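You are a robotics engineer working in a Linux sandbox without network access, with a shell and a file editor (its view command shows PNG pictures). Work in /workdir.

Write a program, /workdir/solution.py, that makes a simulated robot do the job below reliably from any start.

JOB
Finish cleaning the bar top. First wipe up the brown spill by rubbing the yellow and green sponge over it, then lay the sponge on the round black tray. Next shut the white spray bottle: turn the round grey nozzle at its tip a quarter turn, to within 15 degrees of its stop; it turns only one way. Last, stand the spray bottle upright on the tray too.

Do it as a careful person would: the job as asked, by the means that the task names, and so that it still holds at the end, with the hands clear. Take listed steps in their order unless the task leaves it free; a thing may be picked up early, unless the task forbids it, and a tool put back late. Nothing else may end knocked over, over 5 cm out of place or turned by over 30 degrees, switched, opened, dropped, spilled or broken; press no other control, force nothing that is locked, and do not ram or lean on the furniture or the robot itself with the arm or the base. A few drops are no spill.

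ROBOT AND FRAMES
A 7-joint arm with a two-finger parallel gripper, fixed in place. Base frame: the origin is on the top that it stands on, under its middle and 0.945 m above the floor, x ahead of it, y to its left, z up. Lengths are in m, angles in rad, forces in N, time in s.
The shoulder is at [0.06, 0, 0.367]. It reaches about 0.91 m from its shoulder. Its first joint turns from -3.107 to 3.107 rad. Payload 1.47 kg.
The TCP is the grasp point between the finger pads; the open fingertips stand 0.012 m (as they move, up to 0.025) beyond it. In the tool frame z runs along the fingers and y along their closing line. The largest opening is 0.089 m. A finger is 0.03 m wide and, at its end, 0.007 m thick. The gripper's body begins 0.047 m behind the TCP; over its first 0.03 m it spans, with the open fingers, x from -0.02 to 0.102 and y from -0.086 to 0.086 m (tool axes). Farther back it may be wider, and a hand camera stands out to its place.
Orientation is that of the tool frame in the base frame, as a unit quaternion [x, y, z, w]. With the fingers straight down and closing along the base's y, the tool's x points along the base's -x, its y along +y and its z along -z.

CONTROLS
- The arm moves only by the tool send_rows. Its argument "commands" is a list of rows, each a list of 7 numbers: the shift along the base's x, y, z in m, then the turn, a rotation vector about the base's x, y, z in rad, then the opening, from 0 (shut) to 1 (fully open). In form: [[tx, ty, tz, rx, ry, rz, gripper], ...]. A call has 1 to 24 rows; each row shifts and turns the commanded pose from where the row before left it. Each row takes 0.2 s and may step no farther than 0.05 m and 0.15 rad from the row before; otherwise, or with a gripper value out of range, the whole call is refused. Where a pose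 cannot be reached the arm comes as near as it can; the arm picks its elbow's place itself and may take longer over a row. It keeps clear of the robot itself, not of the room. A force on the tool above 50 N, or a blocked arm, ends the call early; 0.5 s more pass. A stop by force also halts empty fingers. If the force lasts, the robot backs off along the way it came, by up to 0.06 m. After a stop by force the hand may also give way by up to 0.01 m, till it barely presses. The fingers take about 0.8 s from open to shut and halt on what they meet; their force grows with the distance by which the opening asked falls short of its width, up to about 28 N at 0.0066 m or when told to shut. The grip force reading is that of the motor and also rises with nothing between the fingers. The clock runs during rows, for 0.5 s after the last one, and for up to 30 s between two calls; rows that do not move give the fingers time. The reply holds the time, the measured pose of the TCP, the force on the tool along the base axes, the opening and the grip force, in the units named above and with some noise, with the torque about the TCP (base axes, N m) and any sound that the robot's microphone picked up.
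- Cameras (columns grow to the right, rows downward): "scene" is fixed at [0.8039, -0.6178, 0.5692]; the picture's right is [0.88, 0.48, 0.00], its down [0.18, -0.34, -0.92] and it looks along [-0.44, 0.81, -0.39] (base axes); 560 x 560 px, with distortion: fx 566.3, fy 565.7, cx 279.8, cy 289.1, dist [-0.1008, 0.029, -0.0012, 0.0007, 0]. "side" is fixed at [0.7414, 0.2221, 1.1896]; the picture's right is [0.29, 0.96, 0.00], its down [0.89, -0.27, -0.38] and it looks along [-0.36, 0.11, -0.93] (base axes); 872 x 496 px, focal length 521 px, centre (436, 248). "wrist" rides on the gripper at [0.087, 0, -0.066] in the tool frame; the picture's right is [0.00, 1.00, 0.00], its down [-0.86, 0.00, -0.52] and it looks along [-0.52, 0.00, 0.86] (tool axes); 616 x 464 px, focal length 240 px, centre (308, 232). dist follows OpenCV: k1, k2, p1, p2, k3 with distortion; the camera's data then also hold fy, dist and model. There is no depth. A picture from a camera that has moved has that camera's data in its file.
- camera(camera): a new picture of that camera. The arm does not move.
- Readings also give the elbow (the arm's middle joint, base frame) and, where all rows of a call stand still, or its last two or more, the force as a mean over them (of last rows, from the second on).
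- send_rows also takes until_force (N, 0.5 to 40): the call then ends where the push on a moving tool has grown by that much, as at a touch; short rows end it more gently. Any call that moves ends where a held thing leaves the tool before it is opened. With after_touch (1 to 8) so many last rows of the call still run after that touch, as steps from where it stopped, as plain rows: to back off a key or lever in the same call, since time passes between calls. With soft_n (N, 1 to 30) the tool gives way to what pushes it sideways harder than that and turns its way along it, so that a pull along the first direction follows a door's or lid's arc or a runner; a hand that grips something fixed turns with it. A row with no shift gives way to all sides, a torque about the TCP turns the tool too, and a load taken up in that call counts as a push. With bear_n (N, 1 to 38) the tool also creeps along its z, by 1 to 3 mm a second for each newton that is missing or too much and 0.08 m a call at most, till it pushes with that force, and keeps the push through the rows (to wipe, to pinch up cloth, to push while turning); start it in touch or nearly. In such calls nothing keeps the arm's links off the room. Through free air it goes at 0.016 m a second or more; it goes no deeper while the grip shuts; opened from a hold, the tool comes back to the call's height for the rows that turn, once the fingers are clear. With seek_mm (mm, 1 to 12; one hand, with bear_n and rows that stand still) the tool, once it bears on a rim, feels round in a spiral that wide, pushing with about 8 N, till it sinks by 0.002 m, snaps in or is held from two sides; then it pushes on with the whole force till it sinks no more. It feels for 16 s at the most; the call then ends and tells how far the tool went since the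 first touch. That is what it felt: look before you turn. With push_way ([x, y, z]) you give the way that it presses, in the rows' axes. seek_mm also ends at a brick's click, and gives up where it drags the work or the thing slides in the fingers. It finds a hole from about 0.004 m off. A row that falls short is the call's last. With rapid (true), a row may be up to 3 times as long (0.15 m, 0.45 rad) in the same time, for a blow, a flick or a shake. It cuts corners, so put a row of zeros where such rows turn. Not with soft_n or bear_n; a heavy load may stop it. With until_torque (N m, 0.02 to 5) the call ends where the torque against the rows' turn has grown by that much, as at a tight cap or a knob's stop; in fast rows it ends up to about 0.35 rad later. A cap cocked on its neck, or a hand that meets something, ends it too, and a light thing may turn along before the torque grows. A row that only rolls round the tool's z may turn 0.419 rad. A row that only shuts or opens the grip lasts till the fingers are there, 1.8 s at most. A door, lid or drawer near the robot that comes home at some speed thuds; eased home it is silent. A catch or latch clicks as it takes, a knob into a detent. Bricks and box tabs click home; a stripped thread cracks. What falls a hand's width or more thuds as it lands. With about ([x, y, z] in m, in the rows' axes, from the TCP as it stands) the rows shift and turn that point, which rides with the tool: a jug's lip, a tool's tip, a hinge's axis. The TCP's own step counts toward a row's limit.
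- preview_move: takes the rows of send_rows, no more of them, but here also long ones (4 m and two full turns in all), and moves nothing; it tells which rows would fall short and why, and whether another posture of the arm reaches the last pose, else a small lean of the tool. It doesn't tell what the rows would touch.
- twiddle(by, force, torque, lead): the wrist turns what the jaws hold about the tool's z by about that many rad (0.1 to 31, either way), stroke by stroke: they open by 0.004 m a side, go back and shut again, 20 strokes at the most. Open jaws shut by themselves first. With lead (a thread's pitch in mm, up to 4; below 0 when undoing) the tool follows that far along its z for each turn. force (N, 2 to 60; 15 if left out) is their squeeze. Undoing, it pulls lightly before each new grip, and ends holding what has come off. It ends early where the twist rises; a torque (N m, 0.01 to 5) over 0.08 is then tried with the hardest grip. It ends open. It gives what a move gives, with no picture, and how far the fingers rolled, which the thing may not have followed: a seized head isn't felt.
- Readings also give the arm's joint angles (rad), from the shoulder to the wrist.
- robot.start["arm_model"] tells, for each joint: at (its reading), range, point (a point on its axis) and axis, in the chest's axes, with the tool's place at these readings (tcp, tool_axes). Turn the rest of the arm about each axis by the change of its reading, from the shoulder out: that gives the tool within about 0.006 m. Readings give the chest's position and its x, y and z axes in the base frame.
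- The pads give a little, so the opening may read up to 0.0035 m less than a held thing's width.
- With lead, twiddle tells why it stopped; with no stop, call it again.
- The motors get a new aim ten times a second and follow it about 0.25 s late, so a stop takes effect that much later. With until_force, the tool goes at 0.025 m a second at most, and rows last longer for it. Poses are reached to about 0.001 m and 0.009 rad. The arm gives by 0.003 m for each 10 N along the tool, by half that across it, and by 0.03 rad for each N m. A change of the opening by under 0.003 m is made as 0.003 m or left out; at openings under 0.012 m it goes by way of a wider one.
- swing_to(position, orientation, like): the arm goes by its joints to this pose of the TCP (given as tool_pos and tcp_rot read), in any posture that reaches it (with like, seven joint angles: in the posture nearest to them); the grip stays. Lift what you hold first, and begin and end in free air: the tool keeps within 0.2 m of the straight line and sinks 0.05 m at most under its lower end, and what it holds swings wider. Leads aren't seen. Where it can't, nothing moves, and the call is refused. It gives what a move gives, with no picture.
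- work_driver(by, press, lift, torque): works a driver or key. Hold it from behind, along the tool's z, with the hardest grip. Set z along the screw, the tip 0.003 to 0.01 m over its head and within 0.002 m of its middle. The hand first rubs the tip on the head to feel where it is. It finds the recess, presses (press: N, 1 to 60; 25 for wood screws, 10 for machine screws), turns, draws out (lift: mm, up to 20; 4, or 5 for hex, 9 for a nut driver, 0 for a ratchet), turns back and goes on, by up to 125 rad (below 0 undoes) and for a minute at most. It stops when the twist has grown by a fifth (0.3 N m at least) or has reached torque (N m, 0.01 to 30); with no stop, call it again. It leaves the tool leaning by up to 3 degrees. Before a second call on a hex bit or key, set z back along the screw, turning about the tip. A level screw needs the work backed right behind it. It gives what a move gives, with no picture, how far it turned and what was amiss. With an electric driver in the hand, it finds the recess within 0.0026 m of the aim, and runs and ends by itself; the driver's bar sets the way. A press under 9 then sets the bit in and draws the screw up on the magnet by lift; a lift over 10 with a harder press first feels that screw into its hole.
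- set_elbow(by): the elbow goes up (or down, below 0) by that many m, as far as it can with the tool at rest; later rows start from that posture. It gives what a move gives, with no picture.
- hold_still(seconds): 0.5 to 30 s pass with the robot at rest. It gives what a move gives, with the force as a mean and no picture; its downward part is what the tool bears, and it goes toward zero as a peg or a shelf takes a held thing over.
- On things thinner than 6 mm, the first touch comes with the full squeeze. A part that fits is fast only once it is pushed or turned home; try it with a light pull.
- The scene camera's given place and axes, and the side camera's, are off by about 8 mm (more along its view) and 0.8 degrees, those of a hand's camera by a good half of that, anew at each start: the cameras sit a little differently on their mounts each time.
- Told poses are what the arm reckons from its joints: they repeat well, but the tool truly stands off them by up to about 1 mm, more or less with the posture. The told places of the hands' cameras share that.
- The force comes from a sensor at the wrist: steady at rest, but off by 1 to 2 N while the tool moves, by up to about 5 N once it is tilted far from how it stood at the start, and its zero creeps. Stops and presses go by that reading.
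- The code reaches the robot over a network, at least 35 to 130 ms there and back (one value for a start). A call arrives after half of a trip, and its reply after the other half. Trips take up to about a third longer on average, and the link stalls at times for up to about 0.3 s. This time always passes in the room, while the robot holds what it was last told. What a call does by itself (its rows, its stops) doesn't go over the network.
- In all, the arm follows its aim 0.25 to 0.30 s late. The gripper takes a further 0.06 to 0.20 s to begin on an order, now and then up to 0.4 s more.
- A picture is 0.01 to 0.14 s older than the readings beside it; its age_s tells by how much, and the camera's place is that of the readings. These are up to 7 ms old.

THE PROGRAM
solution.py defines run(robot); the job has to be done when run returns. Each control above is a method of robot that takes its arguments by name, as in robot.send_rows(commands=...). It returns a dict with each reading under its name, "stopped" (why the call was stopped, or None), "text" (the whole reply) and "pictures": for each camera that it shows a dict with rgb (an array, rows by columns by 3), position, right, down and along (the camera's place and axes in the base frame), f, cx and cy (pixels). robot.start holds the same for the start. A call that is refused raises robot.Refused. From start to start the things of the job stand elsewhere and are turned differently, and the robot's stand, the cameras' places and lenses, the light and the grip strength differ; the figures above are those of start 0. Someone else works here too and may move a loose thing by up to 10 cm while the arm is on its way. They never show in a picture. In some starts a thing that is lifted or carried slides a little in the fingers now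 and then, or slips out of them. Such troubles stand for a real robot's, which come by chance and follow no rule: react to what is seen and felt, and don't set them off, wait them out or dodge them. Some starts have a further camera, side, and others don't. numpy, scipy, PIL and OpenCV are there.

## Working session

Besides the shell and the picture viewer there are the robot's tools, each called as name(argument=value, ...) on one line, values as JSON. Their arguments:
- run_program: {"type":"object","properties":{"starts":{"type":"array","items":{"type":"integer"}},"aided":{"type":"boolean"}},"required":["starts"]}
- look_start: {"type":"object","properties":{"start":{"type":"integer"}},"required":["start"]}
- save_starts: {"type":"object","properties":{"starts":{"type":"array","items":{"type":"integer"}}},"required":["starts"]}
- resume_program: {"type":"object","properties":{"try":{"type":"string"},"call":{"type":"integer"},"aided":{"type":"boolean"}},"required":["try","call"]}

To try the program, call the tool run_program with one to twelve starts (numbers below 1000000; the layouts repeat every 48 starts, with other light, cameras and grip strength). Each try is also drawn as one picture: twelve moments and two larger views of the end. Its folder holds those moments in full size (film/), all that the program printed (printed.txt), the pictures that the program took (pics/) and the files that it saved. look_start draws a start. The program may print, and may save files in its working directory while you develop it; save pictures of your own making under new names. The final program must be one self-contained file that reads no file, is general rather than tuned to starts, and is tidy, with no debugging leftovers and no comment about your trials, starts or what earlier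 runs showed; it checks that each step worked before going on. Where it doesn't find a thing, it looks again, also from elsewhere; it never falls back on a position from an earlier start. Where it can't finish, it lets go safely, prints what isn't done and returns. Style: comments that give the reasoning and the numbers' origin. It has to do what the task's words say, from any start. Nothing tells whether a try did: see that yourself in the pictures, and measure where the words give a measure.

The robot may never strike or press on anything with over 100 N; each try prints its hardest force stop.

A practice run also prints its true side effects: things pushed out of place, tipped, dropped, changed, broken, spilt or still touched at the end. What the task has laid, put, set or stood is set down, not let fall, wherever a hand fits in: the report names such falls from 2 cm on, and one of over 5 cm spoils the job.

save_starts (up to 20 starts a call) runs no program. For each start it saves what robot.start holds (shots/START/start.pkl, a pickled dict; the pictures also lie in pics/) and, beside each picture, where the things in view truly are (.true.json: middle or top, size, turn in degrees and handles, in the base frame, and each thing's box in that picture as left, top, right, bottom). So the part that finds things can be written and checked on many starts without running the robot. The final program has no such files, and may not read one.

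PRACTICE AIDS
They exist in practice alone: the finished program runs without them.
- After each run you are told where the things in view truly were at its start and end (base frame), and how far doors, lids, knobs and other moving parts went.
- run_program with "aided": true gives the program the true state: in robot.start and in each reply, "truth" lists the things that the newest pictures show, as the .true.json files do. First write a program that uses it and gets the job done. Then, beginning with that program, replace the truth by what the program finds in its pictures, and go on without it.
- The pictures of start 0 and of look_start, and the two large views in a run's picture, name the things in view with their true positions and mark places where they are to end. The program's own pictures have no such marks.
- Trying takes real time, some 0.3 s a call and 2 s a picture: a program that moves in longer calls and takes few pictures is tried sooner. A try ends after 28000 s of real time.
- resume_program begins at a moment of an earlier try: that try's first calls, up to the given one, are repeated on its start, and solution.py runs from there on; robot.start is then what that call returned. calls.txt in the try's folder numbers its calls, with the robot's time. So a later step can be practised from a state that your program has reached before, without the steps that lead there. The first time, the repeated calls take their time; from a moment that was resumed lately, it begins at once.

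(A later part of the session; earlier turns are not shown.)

```bash
cd /workdir/dev; cat p10_arm.py p20_room.py
```

```text
# ---------------------------------------------------------------- geometry

EX, EY, EZ = np.eye(3)
LEVEL = EX + EY                  # a factor that drops the height


def unit(v):
    v = np.asarray(v, float)
    return v / np.linalg.norm(v, axis=-1, keepdims=True)


def heading(angle):
    """Level unit vector at this angle from the base's x."""
    angle = np.asarray(angle, float)
    return np.stack([np.cos(angle), np.sin(angle), 0 * angle], -1)


def turn(axis, angle):
    """Rotation matrices about one axis, for one angle or an array of them."""
    x, y, z = unit(axis)
    k = np.array([[0, -z, y], [z, 0, -x], [-y, x, 0]])
    angle = np.asarray(angle, float)[..., None, None]
    return np.eye(3) + np.sin(angle) * k + (1 - np.cos(angle)) * (k @ k)


def tool_frame(along, closing):
    """Tool orientation from the fingers' direction and their closing line."""
    z = unit(along)
    y = unit(closing - z * (z @ closing))
    return np.column_stack([np.cross(y, z), y, z])


def apply(rot, v):
    return (rot @ np.asarray(v)[..., None])[..., 0]


def transposed(rot):
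    return np.swapaxes(rot, -1, -2)


def wrap(angle, period=2 * np.pi):
    return (angle + period / 2) % period - period / 2


# ---------------------------------------------------------------- the arm

# robot.start["arm_model"] turned back to all readings zero: the arm then points
# straight up and its joints turn about z, y, z, y, z, y, z.
UPPER_ARM = np.array([0.0525, 0, 0.293])     # shoulder to elbow
FOREARM = np.array([-0.0775, 0, 0.3425])     # elbow to wrist
WRIST_TO_TCP = np.array([-0.076, 0, 0.2467])
TOOL_AT_ZERO = np.diag([-1.0, -1.0, 1.0])
STRETCHED, FOLDED = 0.40, 3.0                # joint 4: elbow straight; wrist against the column
BENT_BACK = 2.78                             # joint 6: hand camera against the forearm

# Balls (x, y, z, radius) round each link's outline as the fixed cameras see it,
# from the shoulder (links 2, 3), the elbow (4) or the wrist (5, 6).
LINK_BALLS = {
    2: [(0, .075, 0, .058), (0, .075, .06, .056), (0, .075, .115, .056), (0, 0, .115, .052)],
    3: [(0, 0, .17, .052), (0, 0, .225, .052), (.02, .015, .27, .056), (.0525, .025, .293, .056)],
    4: [(0, -.075, 0, .056), (0, -.025, 0, .054), (-.04, -.075, .042, .054),
        (-.0775, -.07, .085, .052), (-.0775, -.015, .09, .054), (-.0775, 0, .14, .05)],
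    5: [(0, 0, -.16, .05), (0, -.025, -.115, .048), (0, -.05, -.075, .046),
        (0, -.058, -.04, .044), (0, -.052, 0, .048)],
    6: [(0, .02, 0, .052), (-.04, .012, 0, .052), (-.076, 0, 0, .05), (-.076, 0, .045, .047),
        (-.076, 0, .09, .044)],
}
# The gripper's body and its camera, in the tool frame.
BODY_BALLS = [(0, .018, -.115, .04), (0, -.018, -.115, .04), (0, .025, -.078, .03),
              (0, -.025, -.078, .03), (.05, 0, -.105, .022),
              (.087, .008, -.076, .024), (.087, -.008, -.076, .024)]
MAX_GAP = 0.089
FINGER_WIDTH = 0.03


def fingertip(gap):
    """How far the tips stand beyond the TCP: each finger rides on a 0.055 m
    link, which gives the stated 0.012 m when open and 0.025 m near shut."""
    return np.sqrt(0.055 ** 2 - (0.0355 - (MAX_GAP - gap) / 2) ** 2) - 0.030


def hand_balls(gap):
    """Balls round the hand, in the tool frame, at this opening."""
    tip = fingertip(gap)
    balls = list(BODY_BALLS)
    for side in (-1, 1):
        balls += [(x, side * (gap / 2 + .004), tip - back, .007)
                  for x in (-.009, .009) for back in (.006, .02, .034)]
        balls += [(0, side * (gap / 2 + .014), tip - .048, .018),
                  (0, side * (gap / 2 + .024), tip - .066, .02),
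                  (0, side * (gap / 4 + .04), -.08, .02)]
    return np.array(balls)


class Arm:
    """Kinematics, for whole arrays of postures at once."""

    def __init__(self, start):
        self.shoulder = np.array(start["chest position"]) + start["arm_model"]["point"][1]
        self.low, self.high = np.array(start["arm_model"]["range"]).T
        self.low[3], self.high[3], self.high[5] = STRETCHED, FOLDED, BENT_BACK

    def links(self, q):
        """Each link's orientation, a point on each joint's axis, and the TCP."""
        rots = [turn(EZ, q[..., 0])]
        for i in range(1, 7):
            rots.append(rots[-1] @ turn(EY if i % 2 else EZ, q[..., i]))
        shoulder = self.shoulder + 0 * q[..., :3]
        elbow = shoulder + rots[2] @ UPPER_ARM
        wrist = elbow + rots[3] @ FOREARM
        tcp = wrist + rots[5] @ WRIST_TO_TCP
        return rots, [shoulder, shoulder, shoulder, elbow, wrist, wrist, tcp]

    def pose(self, q):
        rots, points = self.links(np.asarray(q, float))
        return points[6], rots[6] @ TOOL_AT_ZERO

    def balls(self, q, hand):
        """Centres and radii of all balls: the links' first, then those of `hand`."""
        rots, points = self.links(q)
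        parts = [(rots[k - 1], points[k - 1], np.array(b)) for k, b in LINK_BALLS.items()]
        parts.append((rots[6] @ TOOL_AT_ZERO, points[6], hand))
        centres = [p[..., None, :] + b[:, :3] @ transposed(r) for r, p, b in parts]
        return np.concatenate(centres, -2), np.concatenate([b[:, 3] for _, _, b in parts])

    def slack(self, q):
        """Angle left to the nearest joint limit. An elbow under the line from
        shoulder to wrist counts as near a limit, since the robot would lift it."""
        _, points = self.links(q)
        upper, line = points[3] - self.shoulder, unit(points[4] - self.shoulder)
        rise = upper[..., 2] - line[..., 2] * (upper * line).sum(-1)
        return np.minimum(np.minimum(q - self.low, self.high - q).min(-1), 0.15 + 8 * rise)

    def waypoints(self, start, goal):
        """Postures along a linear joint move, so close together that swing_to keeps to
        it either way. That takes another posture, and a wide way to it, wherever the tool,
        or a joint that is lower than the tool, would sink by more than about 0.05 m."""
        weights = np.array([1, 1, 1, 1, 0.7, 0.7, 0.4])   # wrist joints sweep less
        count = int((abs(goal - start) * weights).max() / 0.7) + 1
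        rots, points = self.links(np.linspace(start, goal, 9))
        tcp = points[6][:, 2]
        joints = np.array([points[3][:, 2], points[4][:, 2], tcp - 0.15 * rots[6][:, 2, 2]])
        lower_end = min(tcp[0], tcp[-1])
        sinking = np.ptp(joints, axis=1) * (joints.min(1) < lower_end)
        if count == 1 and max(*sinking, lower_end - tcp.min()) < 0.035:
            return [goal]
        way = np.linspace(start, goal, max(count, 2) + 1)
        return [q for a, b in zip(way, way[1:]) for q in self.waypoints(a, b)]

    def postures(self, pos, rot, count=48):
        """Postures for each of the poses, and the index of the pose of each.
        Joint 7 is sampled. It fixes the wrist, whose distance fixes joint 4;
        the elbow then swings round till axes 5 and 6 are square."""
        pos, rot = np.reshape(pos, (-1, 3)), np.reshape(rot, (-1, 3, 3))
        index = np.repeat(np.arange(len(pos)), count)
        q7 = np.tile(np.linspace(self.low[6], self.high[6], count + 2)[1:-1], len(pos))
        r6 = rot[index] @ TOOL_AT_ZERO @ turn(EZ, -q7)
        reach = pos[index] - r6 @ WRIST_TO_TCP - self.shoulder
        a, b = np.linalg.norm(UPPER_ARM), np.linalg.norm(FOREARM)
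        cosine = ((reach ** 2).sum(1) - a * a - b * b) / (2 * a * b)
        index, q7, r6, reach, cosine = (v[abs(cosine) < 1] for v in (index, q7, r6, reach, cosine))
        q4 = STRETCHED + np.arccos(cosine)
        bend = turn(EY, q4)
        own = unit(UPPER_ARM + bend @ FOREARM)
        own_up = np.cross(own, EY)
        line, axis5, axis6 = unit(reach), bend[:, :, 2], r6[:, :, 1]
        lean = (axis6 * line).sum(1)
        across = unit(axis6 - lean[:, None] * line)
        swing = -(axis5 * own).sum(1) * lean / ((axis5 * own_up).sum(1) * np.sqrt(1 - lean ** 2))
        found = []
        for side in (-1, 1):
            rest = side * np.sqrt(np.maximum(0, 1 - swing ** 2))
            up = swing[:, None] * across + rest[:, None] * np.cross(line, across)
            r3 = (np.stack([line, np.cross(up, line), up], -1)
                  @ np.stack([own, EY + 0 * own, own_up], -2))
            m = transposed(r3 @ bend) @ r6
            q5, q6 = np.arctan2(-m[:, 0, 1], m[:, 1, 1]), np.arctan2(-m[:, 2, 0], m[:, 2, 2])
            for s in (-1, 1):
                found.append(np.column_stack([
                    np.arctan2(s * r3[:, 1, 2], s * r3[:, 0, 2]),
                    s * np.arccos(np.clip(r3[:, 2, 2], -1, 1)),
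                    np.arctan2(s * r3[:, 2, 1], -s * r3[:, 2, 0]), q4, q5, q6, q7]))
        q, index = np.concatenate(found), np.tile(index, 4)
        good = np.tile(abs(swing) < 1, 4) & (self.slack(q) > 0)
        return q[good], index[good]

    def step(self, q, pos, rot, rounds=3):
        """Go on to a nearby pose with the least joint motion, as rows do.
        Gives the new postures and how far each falls short."""
        for last in [False] * rounds + [True]:
            rots, points = self.links(q)
            m = rot @ transposed(rots[6] @ TOOL_AT_ZERO)
            spin = np.stack([m[..., 2, 1] - m[..., 1, 2], m[..., 0, 2] - m[..., 2, 0],
                             m[..., 1, 0] - m[..., 0, 1]], -1) / 2
            miss = np.concatenate([pos - points[6], 0.3 * spin], -1)
            if last:
                return q, np.linalg.norm(miss, axis=-1)
            axes = np.stack([r[..., 1 if i % 2 else 2] for i, r in enumerate(rots)], -2)
            levers = points[6][..., None, :] - np.stack(points, -2)
            jac = np.concatenate([np.cross(axes, levers), 0.3 * axes], -1)
            gram = transposed(jac) @ jac + 2e-5 * np.eye(6)
            q = q + np.clip((jac @ np.linalg.solve(gram, miss[..., None]))[..., 0], -0.4, 0.4)
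# ---------------------------------------------------------------- the things

# Sizes of the job's things, measured from rectified close views.
SPONGE = np.array([0.09, 0.06, 0.032])
SCOURER = 0.007                  # thickness of its green layer
# How it is turned from lying flat, green side up, in each way that it can rest.
SPONGE_RESTS = {"flat": np.eye(3), "flipped": turn(EX, np.pi), "side": turn(EX, np.pi / 2),
                "end": turn(EY, np.pi / 2) @ turn(EX, np.pi / 2)}
TRAY_RADIUS, TRAY_RIM, TRAY_FLOOR = 0.175, 0.024, 0.004
TRAY_FLAT = 0.15                 # radius of the level part
# The bottle's frame: origin on the bar under the neck, x from nozzle to tail.
NOZZLE_Z, NOZZLE_RADIUS = 0.2585, 0.012
NOZZLE_TIP, NOZZLE_ROOT = -0.0565, -0.0425
NECK_Z, NECK_WIDTH, COLLAR_Z = 0.193, 0.031, 0.218
BOTTLE_WEIGHT, BOTTLE_SWING = 8.1, 0.12     # N; from the grip down to its centre of mass
BOTTLE_BOXES = np.array([        # body, shoulder, neck, head, trigger and tail
    [(-.054, -.029, 0), (.054, .029, .115)], [(-.036, -.024, 0), (.036, .024, .15)],
    [(-.02, -.018, 0), (.02, .018, .228)], [(-.058, -.012, .236), (.04, .012, .271)],
    [(-.047, -.007, .2), (.04, .007, .24)]])
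BOTTLE_BALLS = np.array([(x, 0, z, .031) for x in (-.024, .024) for z in (.031, .07, .11)]
                        + [(-.038, 0, .25, .022), (.02, 0, .25, .022)])
# The robot's own stand: the plate it is bolted to, and the camera pole on it.
PLATE = np.array([(-0.135, -0.135, 0.0), (0.15, 0.22, 0.102)])
POLE, POLE_RADIUS, COLUMN_RADIUS = np.array([-0.1, 0.17]), 0.04, 0.06
TALLEST = 0.36                   # nothing on the bar is taller than a spirit bottle


class Thing(NamedTuple):
    """The pose of one of the job's things."""
    place: np.ndarray            # middle of its underside
    yaw: float = 0.0
    rest: str = "flat"           # for the sponge: which face it lies on
    lean: np.ndarray = np.eye(3)     # for the bottle in the fingers: a further rotation

    @property
    def rot(self):
        return self.lean @ turn(EZ, self.yaw)

    def to_base(self, points):
        return self.place + np.asarray(points) @ self.rot.T

    def to_own(self, points):
        return (points - self.place) @ self.rot


def sponge_size(rest):
    return abs(SPONGE_RESTS[rest]) @ SPONGE


def level_distance(a, b):
    return np.linalg.norm((np.asarray(a) - b)[..., :2], axis=-1)


def box_distance(points, low, high):
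    out = np.maximum(low - points, points - high)
    return np.linalg.norm(np.maximum(out, 0), axis=-1) + np.minimum(out.max(-1), 0)


# ---------------------------------------------------------------- planning

N_LINK = sum(len(balls) for balls in LINK_BALLS.values())
N_UPPER = len(LINK_BALLS[2]) + len(LINK_BALLS[3])
N_BODY = N_LINK + len(BODY_BALLS)
# The hand's place is known to a millimetre or two, the elbow's only to about
# 0.02 m, so the hand's clearance counts for that much more.
HAND_BONUS = 0.02
ROOMY = 0.055                    # more clearance than this earns nothing
TIGHT = 0.022                    # less than this rules a plan out
MIN_SLACK = 0.16                 # nearer a limit, rows start to shift the elbow


class Trouble(Exception):
    """A step did not work; it may be tried again after a new look."""


class Stage(NamedTuple):
    """The state of the hand at one pose of a plan."""
    gap: float
    held: np.ndarray = np.zeros((0, 4))   # balls round a held thing, tool frame
    touch: str = ""                       # "bar" or "bottle": what fingers may touch
    carrying_bottle: bool = False


class Plan(NamedTuple):
    index: int                   # which of the candidate paths
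    posture: np.ndarray          # at its first pose
    clearance: float             # less 0.05 m for each time that the arm failed to get there


class Room:
    """What the arm must keep clear of, and plans that do so."""

    GRID_LOW, GRID_STEP = np.array([-0.3, -1.05, 0.0]), 0.01
    GRID_SHAPE = (146, 211, 46)

    def __init__(self, arm):
        self.arm = arm
        self.clutter = None      # grid of distances, once the bar has been surveyed
        self.bottle = self.sponge = self.tray = None
        self.shunned = np.zeros((0, 7))     # postures that the arm could not get into
        self.random = np.random.default_rng(0)

    def clutter_distance(self, points):
        if self.clutter is None:
            return np.hypot(np.maximum(points[..., 2] - TALLEST, 0),
                            np.maximum(0.25 - level_distance(points, self.arm.shoulder), 0))
        cells = np.moveaxis((points - self.GRID_LOW) / self.GRID_STEP, -1, 0)
        above = np.maximum(cells[2] - self.GRID_SHAPE[2] + 1, 0) * self.GRID_STEP
        return ndimage.map_coordinates(self.clutter, cells, order=1, mode="nearest") + above

    def fixed_distance(self, points):
        """Distance to everything but the bar top, the bottle and the arm."""
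        d = np.minimum(self.clutter_distance(points), box_distance(points, *PLATE))
        d = np.minimum(d, np.linalg.norm(points[..., :2] - POLE, axis=-1) - POLE_RADIUS)
        if self.tray is not None:
            off_rim = abs(level_distance(points, self.tray.place) - TRAY_RADIUS + 0.008) - 0.008
            d = np.minimum(d, np.hypot(np.maximum(off_rim, 0),
                                       np.maximum(points[..., 2] - TRAY_RIM, 0)))
        return d

    def bottle_distance(self, points):
        own = self.bottle.to_own(points)
        return np.min([box_distance(own, *box) for box in BOTTLE_BOXES], 0)

    def sponge_distance(self, points):
        size = sponge_size(self.sponge.rest)
        return box_distance(self.sponge.to_own(points), size * [-0.5, -0.5, 0], size * [0.5, 0.5, 1])

    def clearance(self, q, stage):
        """The least clearance of arm, hand and load, for each posture."""
        centre, radius = self.arm.balls(q, np.vstack([hand_balls(stage.gap), stage.held]))
        d = self.fixed_distance(centre)
        upto = N_BODY if stage.touch == "bar" or stage.carrying_bottle else None
        d[..., :upto] = np.minimum(d[..., :upto], centre[..., :upto, 2])
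        if self.bottle is not None and not stage.carrying_bottle:
            upto = N_BODY if stage.touch == "bottle" else None
            d[..., :upto] = np.minimum(d[..., :upto], self.bottle_distance(centre[..., :upto, :]))
        if self.sponge is not None and not stage.touch and not len(stage.held):
            d = np.minimum(d, self.sponge_distance(centre))
        outer = centre[..., N_UPPER:, :]
        column = np.hypot(level_distance(outer, self.arm.shoulder),
                          np.maximum(outer[..., 2] - self.arm.shoulder[2], 0)) - COLUMN_RADIUS
        d[..., N_UPPER:] = np.minimum(d[..., N_UPPER:], column)
        d[..., N_LINK:] += HAND_BONUS
        # The upper arm against the wrist and all beyond it.
        first = N_LINK - len(LINK_BALLS[6])
        apart = np.linalg.norm(centre[..., first:, None, :] - centre[..., None, :N_UPPER, :], axis=-1)
        d[..., first:] = np.minimum(d[..., first:], (apart - radius[:N_UPPER]).min(-1))
        return (d - radius).min(-1)

    def plan(self, paths, stages, now, costs=0.0, start=None):
        """The best of several tool paths (lists of poses, one per stage) and
        the posture to begin it in, or None. Each is followed from many
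        postures, or from `start` alone. Clearance counts most, then room in the
        joints, then nearness to the posture `now`; `costs` are in metres."""
        pos = np.array([[p for p, _ in path] for path in paths])
        rot = np.array([[r for _, r in path] for path in paths])
        costs = costs + np.zeros(len(paths))
        least_slack, least_clear = (MIN_SLACK, TIGHT) if start is None else (MIN_SLACK / 2, TIGHT / 2)
        best, most = None, -np.inf
        for some in np.array_split(np.argsort(costs), len(paths) // 20 + 1):    # to keep the arrays small
            if start is None:
                first, index = self.arm.postures(pos[some, 0], rot[some, 0])
                index = some[index]
            else:
                first, index = np.tile(start, (len(some), 1)), some
            q, slack, clear = first, self.arm.slack(first), np.full(len(first), ROOMY)
            for k, stage in enumerate(stages):
                q, miss = self.arm.step(q, pos[index, k], rot[index, k])
                slack = np.minimum(slack, np.where(miss < 0.001, self.arm.slack(q), 0))
                clear = np.minimum(clear, self.clearance(q, stage))
                doubt = 0.05 * (abs(first[:, None] - self.shunned).max(-1) < 0.6).sum(1)
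                merit = (clear - doubt + 0.04 * np.minimum(slack, 0.45) - costs[index]
                         - 0.003 * np.linalg.norm(first - now, axis=1))
                # Merit can only fall along a path, so what is behind already is dropped.
                kept = (slack > least_slack) & (clear > least_clear) & (merit > most)
                first, index, q, slack, clear, merit = (v[kept] for v in (first, index, q, slack, clear, merit))
                if not len(q):
                    break
            else:
                k = merit.argmax()
                best, most = Plan(index[k], first[k], clear[k] - doubt[kept][k]), merit[k]
        return best

    def route(self, start, goal, stage):
        """Postures between which the joints can move linearly in free air
        (two random trees, grown till they meet, then pulled straight)."""
        ends = np.array([start, goal])
        at_ends = self.clearance(ends, stage) - 0.004
        end_slack = min(0.08, self.arm.slack(ends).min() - 0.01)

        def last_free(a, b):
            """The share of the way from a to b that is free."""
            share = np.linspace(0, 1, int(abs(a - b).max() / 0.04) + 2)
            q = a + share[:, None] * (b - a)
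            # Ask for 0.045 m, and for less only next to an end that has less.
            from_ends = np.linalg.norm(q[:, None] - ends, axis=-1)
            need = np.minimum(0.045, (at_ends + 0.025 * from_ends).min(1))
            bad = (self.clearance(q, stage) < need) | (self.arm.slack(q) < end_slack)
            return share[max(bad.argmax() - 2, 0)] if bad.any() else 1.0

        trees = [[[start]], [[goal]]]            # each node is its way from the root
        way = [start, goal] if last_free(start, goal) == 1 else None
        for k in range(1500):
            if way:
                break
            aim = (start + self.random.random() * (goal - start)
                   + self.random.normal(size=7) * min(0.3 + k / 60, 1.5))
            aim = np.clip(aim, self.arm.low + 0.1, self.arm.high - 0.1)
            reached = []
            for tree in (trees[k % 2], trees[1 - k % 2]):
                node = min(tree, key=lambda n: np.abs(n[-1] - aim).sum())
                share = last_free(node[-1], aim)
                if share == 0:
                    break
                aim = node[-1] + share * (aim - node[-1])
                tree.append(node + [aim])
                reached.append(tree[-1])
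            if len(reached) == 2 and share == 1:
                way = reached[k % 2] + reached[1 - k % 2][-2::-1]
        if not way:
            raise Trouble("no free way for the arm")
        for _ in range(60):
            if len(way) == 2:
                break
            i, j = sorted(self.random.choice(len(way) - 1, 2, replace=False))
            a, b = (way[n] + self.random.choice([0, 0.5, 1]) * (way[n + 1] - way[n]) for n in (i, j))
            if last_free(a, b) == 1:
                way = way[:i + 1] + [a, b] + way[j + 1:]
                way = [q for n, q in enumerate(way) if n == 0 or abs(q - way[n - 1]).max() > 1e-9]
        kept = [0]
        while kept[-1] < len(way) - 1:
            kept.append(next(j for j in range(len(way) - 1, kept[-1], -1)
                             if j == kept[-1] + 1 or last_free(way[kept[-1]], way[j]) == 1))
        return [way[j] for j in kept[1:]]
```

```bash
cd /workdir/dev; cat spy.py; echo ------; cat fault.py; echo -----; cat inhand.py; echo ----; cat inhand_add.py; echo ----; cat brief.py; ls ../runs | tail -30
```

```text
import pickle,time,sys,builtins,io
import faulthandler,resource
_OUT=open('spy.txt','w',buffering=1)
faulthandler.enable(_OUT)
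def print(*a,**k):
    builtins.print(*a,file=_OUT,**k)
    f=sys._getframe(1)
    if f.f_code.co_name in ('attempt','wipe','run') or 'LOOSE' in str(a[0]) and 'sponge' not in str(a):builtins.print(*a,**k)
np.set_printoptions(precision=3,suppress=True,linewidth=200)
if 'TRUTH' not in globals():TRUTH={}
LOG=[];JOB=[]
_ji=Job.__init__
def _j(s,r):JOB[:]=[s];_ji(s,r)
Job.__init__=_j
def _truth(r):
    for t in r.get('truth',[]) or []:
        o=TRUTH.get(t['name'])
        if o and t['name'] in ('sponge','spray bottle','round tray','coaster','spirit measure','plain tall glass','sugar dish','lemon-lime soda can','sugar-rimmed glass') and np.linalg.norm(np.array(o['centre'])-t['centre'])>.006:print('      TRUTH moved' if JOB and (JOB[0].holds and JOB[0].holds in t['name']) else '      TRUTH LOOSE',t['name'],o['centre'],'->',t['centre'],t.get('tilt',''))
        TRUTH[t['name']]=t
class Spy:
    def __init__(s,r):s.r=r;s.start=r.start;s.Refused=r.Refused;_truth(r.start);s.last=r.start;s.n=0
    def __getattr__(s,name):
        def f(**k):
            r=getattr(s.r,name)(**k);s.n+=1;_truth(r)
            fr=sys._getframe(1);names=[]
            while fr is not None and len(names)<3:
                if type(fr.f_locals.get('self')).__name__=='Job':names.append(fr.f_code.co_name)
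                fr=fr.f_back
            who='<'.join(names)
            if name=='camera':
                LOG.append(dict(n=s.n,who=who,pic={a:b for a,b in r['pictures'][k['camera']].items() if a!='rgb'},png=cv2.imencode('.png',r['pictures'][k['camera']]['rgb'])[1],q=s.last['joint angles'],tool=(np.array(s.last['tool_pos']),Rotation.from_quat(s.last['tcp_rot']).as_matrix()),gap=s.last['finger_gap'],truth=dict(TRUTH),seen=[t['name'] for t in r.get('truth',[]) or []]));print(s.n,who,'PIC',len(LOG)-1,_rss())
            else:
                s.last=r
                extra=[l[:120] for l in r['text'].split('\n') if not l.startswith(('t:','tool_pos','tcp_rot','ft_f','wrist_t','finger_g','gripper_f','joint a','elbow','chest','joints allow','mean force','stopped in'))]
                if name!='hold_still' or extra or '_bottle' in who and 'study' not in who:print(s.n,who,name,'t',r['t'],r['tool_pos'],'F',r['ft_force'],'M',r.get('wrist_torque'),'gap',r['finger_gap'],r['gripper_force'],'dq %.3f'%np.linalg.norm(JOB[0].arm.balls(np.array(r['joint angles']),hand_balls(.05))[0]-JOB[0].arm.balls(np.array(k['like']),hand_balls(.05))[0],axis=1)[4:].max() if 'like' in k else '',(r['stopped'] or '')[:70],extra or '')
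                if 'like' in k and abs(np.array(r['joint angles'])-k['like']).max()>.2:print('    like',np.array(k['like']),'got',np.array(r['joint angles']))
            return r
        return f
_run=run
_plan=Room.plan
def _p(self,paths,stages,now,costs=0.0,start=None):
    t=time.time();r=_plan(self,paths,stages,now,costs,start);print('    plan',sys._getframe(2).f_code.co_name,len(paths),r and (int(r.index),round(float(r.clearance),3),r.posture),'%.1fs'%(time.time()-t));return r
Room.plan=_p
def _log(name,show):
    f=globals()[name]
    def g(*a,**k):
        r=f(*a,**k);print('    '+name,show(r));return r
    globals()[name]=g
_fb=lambda t:t and (t.place,round(float(np.degrees(t.yaw)),1),t.rest)
for _n in ('find_tray','find_bottle','find_sponge'):_log(_n,_fb)
_log('find_spill',lambda p:None if p is None else (len(p),p.mean(0)))
_log('spill_remains',lambda r:(len(r[0]),r[1]))
_log('nozzle_scores',lambda r:(int(r.argmax()),round(float(r.max()),2)))
_bm=bottle_match
def bottle_match(v,b):
    r=_bm(v,b)
    if sys._getframe(1).f_code.co_name=='bottle_in_place':print('    match %.2f'%r)
    return r
_bh=Job.bottle_hangs
def _h(s,g):
    r=_bh(s,g);print('    hangs',r,'lean',(s.twist()-s.untwisted)/(BOTTLE_WEIGHT*BOTTLE_SWING),'load %.1f'%(-s.hand.force[2]-s.unloaded),TRUTH.get('spray bottle',{}).get('tilt'));return r
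Job.bottle_hangs=_h
_sl0=Job.slide
def _sl1(s):
    r=_sl0(s);print('    slid %.3f'%r);return r
Job.slide=_sl1
_fit=fit_bottle
def fit_bottle(v,b):
    r=_fit(v,b)
    if sys._getframe(1).f_code.co_name=='leave_neck':print('    refit',r and (r.place-b.place)@v[0].tool[1])
    return r
def run(robot):
    try:_run(Spy(robot))
    finally:
        pickle.dump(dict(log=LOG,start={k:v for k,v in robot.start.items() if k!='pictures'}),open('log.pkl','wb'))
        print('END',_rss())
------
PLAN={'0.071 0.449 0.461': [('loose', 7, 0.036)], '0.442 0.160 0.451': [('loose', 4, 0.036)], '0.393 -0.153 0.445': [('slide', 3, 0.02)], '0.213 0.330 0.417': [('loose', 8, 0.038)]}

FAULTS=[];LEG=[0]
def _due(name):
    for f in FAULTS:
        if f[0]==name:FAULTS.remove(f);builtins.print('FAULT',f);print('FAULT',f);return f
def _shift(t,f):return t._replace(place=t.place+np.array([f[1],f[2],0]),yaw=t.yaw+f[3])
def _hook(method,name,attr):
    g=getattr(Job,method)
    def h(s,*a,**k):
        f=_due(name)
        if f:setattr(s.room,attr,_shift(getattr(s.room,attr),f))
        return g(s,*a,**k)
    h.__name__=method;setattr(Job,method,h)
_hook('wipe','sponge','sponge');_hook('turn_nozzle','nozzle','bottle');_hook('lay_sponge','tray','tray');_hook('shut_nozzle','early','bottle')
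_bw=Job.bottle_ways
def _b(s):
    f=_due('neck')
    if f:s.room.bottle=_shift(s.room.bottle,f)
    f=_due('tray2')
    if f:s.room.tray=_shift(s.room.tray,f);s.room.sponge=_shift(s.room.sponge,f)
    return _bw(s)
Job.bottle_ways=_b
_sl=Job.slide
def _slide(s):
    r=_sl(s);print('    slide',r,'true',TRUTH.get('spray bottle',{}).get('centre'),s.held_thing().place);return r
Job.slide=_slide
_send=Hand.send
def _s(s,steps,**o):
    fr=sys._getframe(1);names=[]
    while fr is not None:names.append(fr.f_code.co_name);fr=fr.f_back
    j=JOB[0];name=None
    if j.holds=='sponge' and len(steps)>5:
        if 'carry_sponge' in names:name='drop_lay' if 'lay_sponge' in names else 'drop_carry'
        elif 'bear_n' in o:name='drop_wipe'
    if j.holds=='bottle' and 'carry_bottle' in names:
        LEG[0]+=1
        for f in FAULTS:
            if f[0] in ('slide','loose') and f[1]==LEG[0]:
                FAULTS.remove(f);builtins.print('FAULT',f);print('FAULT',f);keep=s.opening;z=s.pose[0][2]
                if f[0]=='slide':
                    _send(s,[[0,0,-.005,0,0,0]]*14,until_force=6);s.opening=.036;_send(s,np.zeros((2,6)))
                    _send(s,[[0,0,f[2]/4,0,0,0]]*4);s.opening=keep;_send(s,np.zeros((2,6)))
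                    _send(s,[[0,0,(z-s.pose[0][2])/4,0,0,0]]*4)
                else:
                    s.opening=f[2];_send(s,np.zeros((3,6)));s.opening=keep;_send(s,np.zeros((2,6)))
                break
    f=name and _due(name)
    if not f:return _send(s,steps,**o)
    k=max(1,int(f[1]*len(steps)));_send(s,steps[:k],**o);keep=s.opening
    s.opening=f[2];_send(s,np.zeros((2,6)))
    if len(f)>3:_send(s,[np.r_[f[3],0,0,0]]*2)
    if name=='drop_wipe':
        _send(s,[[0,0,.02,0,0,0]]*2+list(steps[k:k+6]));k+=6
    s.opening=keep;_send(s,np.zeros((2,6)))
    if name=='drop_wipe':_send(s,[[0,0,-.02,0,0,0]]*2)
    return _send(s,steps[k:],**o)
Hand.send=_s
_run2=run
def run(robot):
    FAULTS[:]=PLAN.get('%.3f %.3f %.3f'%tuple(robot.start['tool_pos']),[])
    _run2(robot)
-----
exec(open('/workdir/dev/pv.py').read())
exec(open('/workdir/dev/p40_hand.py').read()+open('/workdir/dev/p50_job.py').read())
DATA=pickle.load(open('/workdir/dev/inhand.pkl','rb'))
def mk(o):
    e=o['e'];A=Arm(o['start']);M=Mount();M.error=o['err'];M.bar_colour=o['bar']
    return View(dict(e['pic'],rgb=cv2.imdecode(e['png'],1)),M,e['tool'],e['gap'],A.balls(np.array(e['q']),hand_balls(e['gap'])))
def truth(o):
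    T=o['T']
    if 'spray bottle' not in T or 'spray bottle nozzle' not in T:return None
    b=T['spray bottle'];v=np.array(T['spray bottle nozzle']['centre'])-b['centre'];y=np.radians(b['yaw'])
    def R(x):return Rotation.from_rotvec(x).as_matrix()@turn(EZ,y)
    x=optimize.least_squares(lambda x:np.r_[R(x)@[-.0495,0,.124]-v,.2*wrap(np.arctan2(R(x)[1,0],R(x)[0,0])-y)],np.zeros(3)).x
    return Thing(np.array(T['spray bottle nozzle']['centre'])-R(x)@[-.0495,0,NOZZLE_Z],0.,lean=R(x))
def nominal(v,yaw):
    """planned pose: the neck between the pads, upright, side rounded to the 15 degree steps"""
    p,R=v.tool;along=R[:,2];side=np.arctan2(-along[1],-along[0])
    s=np.radians(15)*np.round(wrap(side-yaw)/np.radians(15))
    return Thing(p+0.011*along-NECK_Z*EZ,side-s)
----
exec(open('/workdir/dev/pv.py').read())
import json
from PIL import Image
out=[o for o in pickle.load(open('inhand.pkl','rb')) if o['run']!='033_start475775']
ref=[o for o in out if o['run']=='034_start475775'][0];e=ref['e']
ax=np.column_stack([e['pic'][n] for n in('right','down','along')]);Rtc=e['tool'][1].T@ax;ptc=e['tool'][1].T@(np.array(e['pic']['position'])-e['tool'][0])
A=Arm(ref['start'])
def T(mid,noz,yaw,tilt):return {'spray bottle':dict(centre=mid,yaw=yaw,tilt=tilt),'spray bottle nozzle':dict(centre=noz)}
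tr={176:T([0.376,0.305,0.161],[0.331,0.351,0.278],-37,8),187:T([0.478,0.255,0.179],[0.464,0.318,0.296],-68,9)}
for n in (176,180,184,187):
    f='/workdir/runs/033_start475775/pics/%d_wrist'%n;j=json.load(open(f+'.json'));rgb=np.array(Image.open(f+'.png').convert('RGB'))
    ax=Rotation.from_matrix(np.column_stack([j[k] for k in('right','down','along')])).as_matrix();R=ax@Rtc.T;p=np.array(j['position'])-R@ptc
    Q,_=A.postures(p,R);q=Q[np.linalg.norm(Q-[.62,.64,.05,2.6,.4,-1.3,0],axis=1).argmin()]
    out.append(dict(run='033_start475775',k=n,e=dict(who='slide',pic=dict(e['pic'],**{k:j[k] for k in('position','right','down','along')}),png=cv2.imencode('.png',rgb)[1],tool=(p,R),gap=.0339,q=q),T=tr.get(n,{}),err=ref['err'],bar=ref['bar'],start=ref['start']));print(p,q)
pickle.dump(out,open('inhand.pkl','wb'))
----
# compact digest of a spy log: perception failures, matches, plan clearances, early stops, force changes
import sys,re,ast
import numpy as np
for d in sys.argv[1:]:
    LE=np.zeros(3);out=[];F0=None;prev=None
    for l in open(f'/workdir/runs/{d}/spy.txt'):
        l=l.rstrip();w=l.split()
        if not w: continue
        if w[0].startswith('find_'):
            if w[1]=='None':out.append(w[0][5:]+':NONE@'+str(prev))
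        elif w[0]=='match':out.append('m'+w[1])
        elif w[0]=='nozzle_scores':out.append('noz'+w[1][1:]+w[2][:-1])
        elif w[0]=='spill_remains':out.append('left%s seen%.2f'%(w[1][1:],float(re.findall(r'\d+\.?\d*',w[2].replace('float64',''))[0])))
        elif w[0]=='plan':
            if w[1] not in('look_from','look_past_sponge'):out.append(w[1][:6]+':'+(w[4].strip(',') if len(w)>4 and w[3]!='None' else 'None'))
            elif w[3]=='None':out.append(w[1]+':None')
        elif w[0].isdigit():
            prev=w[0]
            m=re.search(r'F (\[.*?\]) M (\[.*?\]) gap (\S+) (\S+)(.*)',l)
            if not m: continue
            F=np.array(ast.literal_eval(m[1]));who=w[1].split('<')[0];rest=m[5].strip()
            if w[2]=='swing_to':
                if float(rest.split()[1])>.022 or len(rest)>9:out.append(f'[{w[0]} swing {rest[:90]}]')
                F0=F;continue
            if who in('stand_bottle','move_bottle','leave_neck','turn_nozzle') and w[2]=='send_rows' and F0 is not None:
                dF=F-F0
                if np.linalg.norm(dF[:2])>1.0 or (who!='move_bottle' and abs(dF[2])>1.2):out.append(f'[{w[0]} {who[:5]} dF {np.round(dF,1).tolist()} g{m[3]}]')
            if rest and 'as much as was' not in rest:out.append(f'[{w[0]} {who} {rest[:110]}]')
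            elif rest and who not in('lower','wipe','press_and_draw'):out.append(f'[{w[0]} {who} {rest[:40]}]')
        elif w[0]=='hangs':
            v=np.array([float(x) for x in l[l.index('[')+1:l.index(']')].split()]);LE=np.maximum(LE,abs(v))
            if w[1]!='True':out.append('HANG '+l.strip())
        elif w[0]=='slid':
            if float(w[1])>.003:out.append('slid'+w[1])
        elif w[0]=='refit':
            if w[1]=='None':out.append('refitNone')
            else:
                v=np.array([float(x) for x in l[l.index('[')+1:l.index(']')].split()])
                if np.linalg.norm(v)>.003:out.append('refit%s'%v)
        elif w[0]=='END':out.append('peak'+w[-1])
        elif w[0] not in('TRUTH','LIMITS','like') and 'The spill is' not in l:out.append('\n!! '+l[:160]+'\n')
    print('==',d,' '.join(out),'lean',LE)
030_start251
031_start26414
031_start452656
031_start497009
031_start645516
031_start773725
031_start776559
032_start16
032_start211
032_start239
032_start452656
033_start277795
033_start475775
033_start56325
033_start606786
033_start766794
033_start940436
034_start475775
035_start475775
036_start475775
037_start475775
038_start475775
039_start475775
040_start475775
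041_start475775
042_start475775
043_start475775
044_start475775
045_start475775
046_start475775
```

```bash
cd /workdir/dev; cat p30_view.py | sed -n 1,150p; grep -l "bottle has slipped" ../runs/*/printed.txt
```

```text
# ---------------------------------------------------------------- pictures

BODY_EDGE = np.array([0.022, 0, -0.047])     # the gripper's body fills the picture below this
FAR = 3.0
BURNT = 249                                  # from here on, allowing for grain, a channel is clipped
COLUMN_BALLS = [(z * EZ, COLUMN_RADIUS) for z in np.arange(0.12, 0.41, 0.04)]


def ramp(values, zero, one):
    return np.clip((values - zero) / (one - zero), 0, 1)


def box_corners(low, high):
    return np.array(list(product(*zip(low, high))), float)


def tamed(misses, scale):
    """Residuals whose squares grow only logarithmically, so that outliers count little."""
    return np.sign(misses) * scale * np.sqrt(np.log1p((misses / scale) ** 2))


class Mount:
    """How the hand camera really sits: a shift and a turn, in its own axes, from
    its told pose. They are a few millimetres and half a degree, too much for the
    0.014 m long nozzle, so they are measured from the survey's pictures."""

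    SPREAD = np.array([0.005] * 3 + [0.008] * 3)

    def __init__(self):
        self.error = np.zeros(6)
        self.bar_colour = np.full(3, 215.0)

    @staticmethod
    def correct(origin, axes, error):
        return origin + axes @ error[:3], axes @ Rotation.from_rotvec(error[3:]).as_matrix()

    def calibrate(self, views):
        """Make the rays to matching spots of any two pictures meet. Most spots
        are wood grain, whose rays must also meet on the bar top, at z = 0."""
        pairs = []
        self.balance(views)
        for i, j in combinations(range(len(views)), 2):
            (rays_i, looks_i), (rays_j, looks_j) = views[i].spots, views[j].spots
            if min(len(rays_i), len(rays_j)) > 1:
                pairs += [(i, j, *rays_i[m.queryIdx], *rays_j[m.trainIdx])
                          for m, second in cv2.BFMatcher().knnMatch(looks_i, looks_j, k=2)
                          if m.distance < 0.75 * second.distance]
        if len(pairs) < 60:
            return False
        pairs = np.array(pairs)
        i, j = pairs[:, :2].astype(int).T
        told = [np.array([view.told[k] for view in views]) for k in (0, 1)]

        def misses(error):
            """By how many pixels each pair's rays miss each other, and the bar top."""
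            origin, axes = self.correct(*told, error)
            a, b, base = apply(axes[i], pairs[:, 2:5]), apply(axes[j], pairs[:, 5:]), origin[j] - origin[i]
            normal = np.cross(a, b)
            sine = np.linalg.norm(normal, axis=1) + 1e-9
            far_a, far_b = ((np.cross(base, v) * normal).sum(1) / sine ** 2 for v in (b, a))
            far = np.hypot(far_a, far_b) + 0.1
            height = (origin[i, 2] + far_a * a[:, 2] + origin[j, 2] + far_b * b[:, 2]) / 2
            return views[0].f / far * np.array([(base * normal).sum(1) / sine, height * sine])

        # From afar a shift looks much like a turn; the near fingertips tell them apart,
        # provided that they are found side by side, about where they are told to be.
        self.error = np.zeros(6)
        fingers = self.finger_misses(views)
        off = fingers(self.error)
        weight = 5 * (abs(off).max() < 30 and abs(off[0] - off[2]) < 6)
        for gate in (8, 3, 1.2):                 # pairs that miss by more pixels are left out
            good = abs(misses(self.error)) < gate
            good[1] &= good[0]
            self.error = optimize.least_squares(
                lambda e: np.concatenate([tamed(misses(e)[good], gate / 5),
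                                          0.3 * e / self.SPREAD, weight * fingers(e)]),
                self.error, x_scale=self.SPREAD).x
        return good[0].sum() > 60 and (abs(self.error) < 5 * self.SPREAD).all()

    def balance(self, views):
        """The pale bar top, which is the brightest fifth of the pictures, is the
        yardstick for all colours, whatever the light. Where it is burnt out, its
        hue is taken from the brightest pixels that are not."""
        def brightest(pixels):
            return np.median(pixels[pixels.sum(1) >= np.percentile(pixels.sum(1), 80)], 0)

        pixels = np.concatenate([view.rgb[view.open][::7] for view in views]).astype(float)
        hue = brightest(pixels[pixels.max(1) < BURNT])
        self.bar_colour = hue * (brightest(pixels) / hue).max()

    def finger_misses(self, views):
        """A function of the error: by how many pixels the model's fingertips miss
        the top and the inner corner of their outlines. In the brightest of all
        pictures, pixel by pixel, only the black fingers stay dark."""
        fine = 4
        bright = np.max([view.rgb for view in views], 0).mean(-1, dtype=np.float32)
        bright = cv2.resize(cv2.GaussianBlur(bright, (0, 0), 0.7), None, fx=fine, fy=fine)
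        half, tip = views[0].gap / 2, fingertip(views[0].gap)
        marks, seen = [], []
        for side in (-1, 1):
            marks += [(0.0133, side * (half + 0.004), tip), (-0.0133, side * (half + 0.001), tip)]
            pos, rot = views[0].tool
            u, v = np.round(fine * views[0].project(pos + rot @ [0, side * half, tip - 0.008])).astype(int)
            window = bright[v - 55 * fine:v + 40 * fine, u - 45 * fine:u + 45 * fine]
            dark, light = np.percentile(window, 10), np.median(window[:10 * fine])
            blobs, _ = ndimage.label(window <= dark + 0.3 * (light - dark))
            finger = blobs == 1 + np.bincount(blobs.ravel())[1:].argmax()
            top = (finger.sum(1) > 6 * fine).argmax()
            inner = np.nonzero(finger.sum(0) > 2 * fine)[0][::side][:1].sum()
            seen += [(v + top + 0.5) / fine - 55.5, (u + inner + 0.5) / fine - 45.5]
        seen = (np.array(seen) - views[0].centre[[1, 0, 1, 0]]) / views[0].f
        told = np.mean([(view.tool[0] + np.array(marks) @ view.tool[1].T - view.told[0]) @ view.told[1]
                        for view in views], 0)

        def misses(error):
            origin, axes = self.correct(np.zeros(3), np.eye(3), error)
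            own = (told - origin) @ axes
            return views[0].f * (own[range(4), [1, 0, 1, 0]] / own[:, 2] - seen)

        return misses


class View:
    """One picture from the hand camera."""

    def __init__(self, picture, mount, tool, gap, robot_balls):
        self.rgb, self.mount = picture["rgb"], mount
        self.tool, self.gap, self.robot_balls = tool, gap, robot_balls
        self.f, self.centre = picture["f"], np.array([picture["cx"], picture["cy"]]) - 0.5
        axes = np.column_stack([picture[name] for name in ("right", "down", "along")])
        self.told = np.array(picture["position"], float), Rotation.from_matrix(axes).as_matrix()
        self.shape = self.rgb.shape[:2]

    @property
    def pose(self):
        return self.mount.correct(*self.told, self.mount.error)

    def own_rays(self, pixels):
        flat = (np.asarray(pixels, float) - self.centre) / self.f
        return unit(np.concatenate([flat, np.ones_like(flat[..., :1])], -1))

    def project(self, points):
        origin, axes = self.pose
        own = (points - origin) @ axes
        return self.centre + self.f * own[..., :2] / np.maximum(own[..., 2:], 1e-3)

    def onto(self, pixels, height):
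        """Where the pixels' rays meet a level plane."""
        origin, axes = self.pose
        rays = self.own_rays(pixels) @ axes.T
../runs/022_start1002/printed.txt
../runs/022_start1003/printed.txt
../runs/022_start1004/printed.txt
../runs/022_start1013/printed.txt
../runs/022_start1017/printed.txt
../runs/024_start238/printed.txt
../runs/024_start239/printed.txt
../runs/025_start1002/printed.txt
../runs/025_start1003/printed.txt
```

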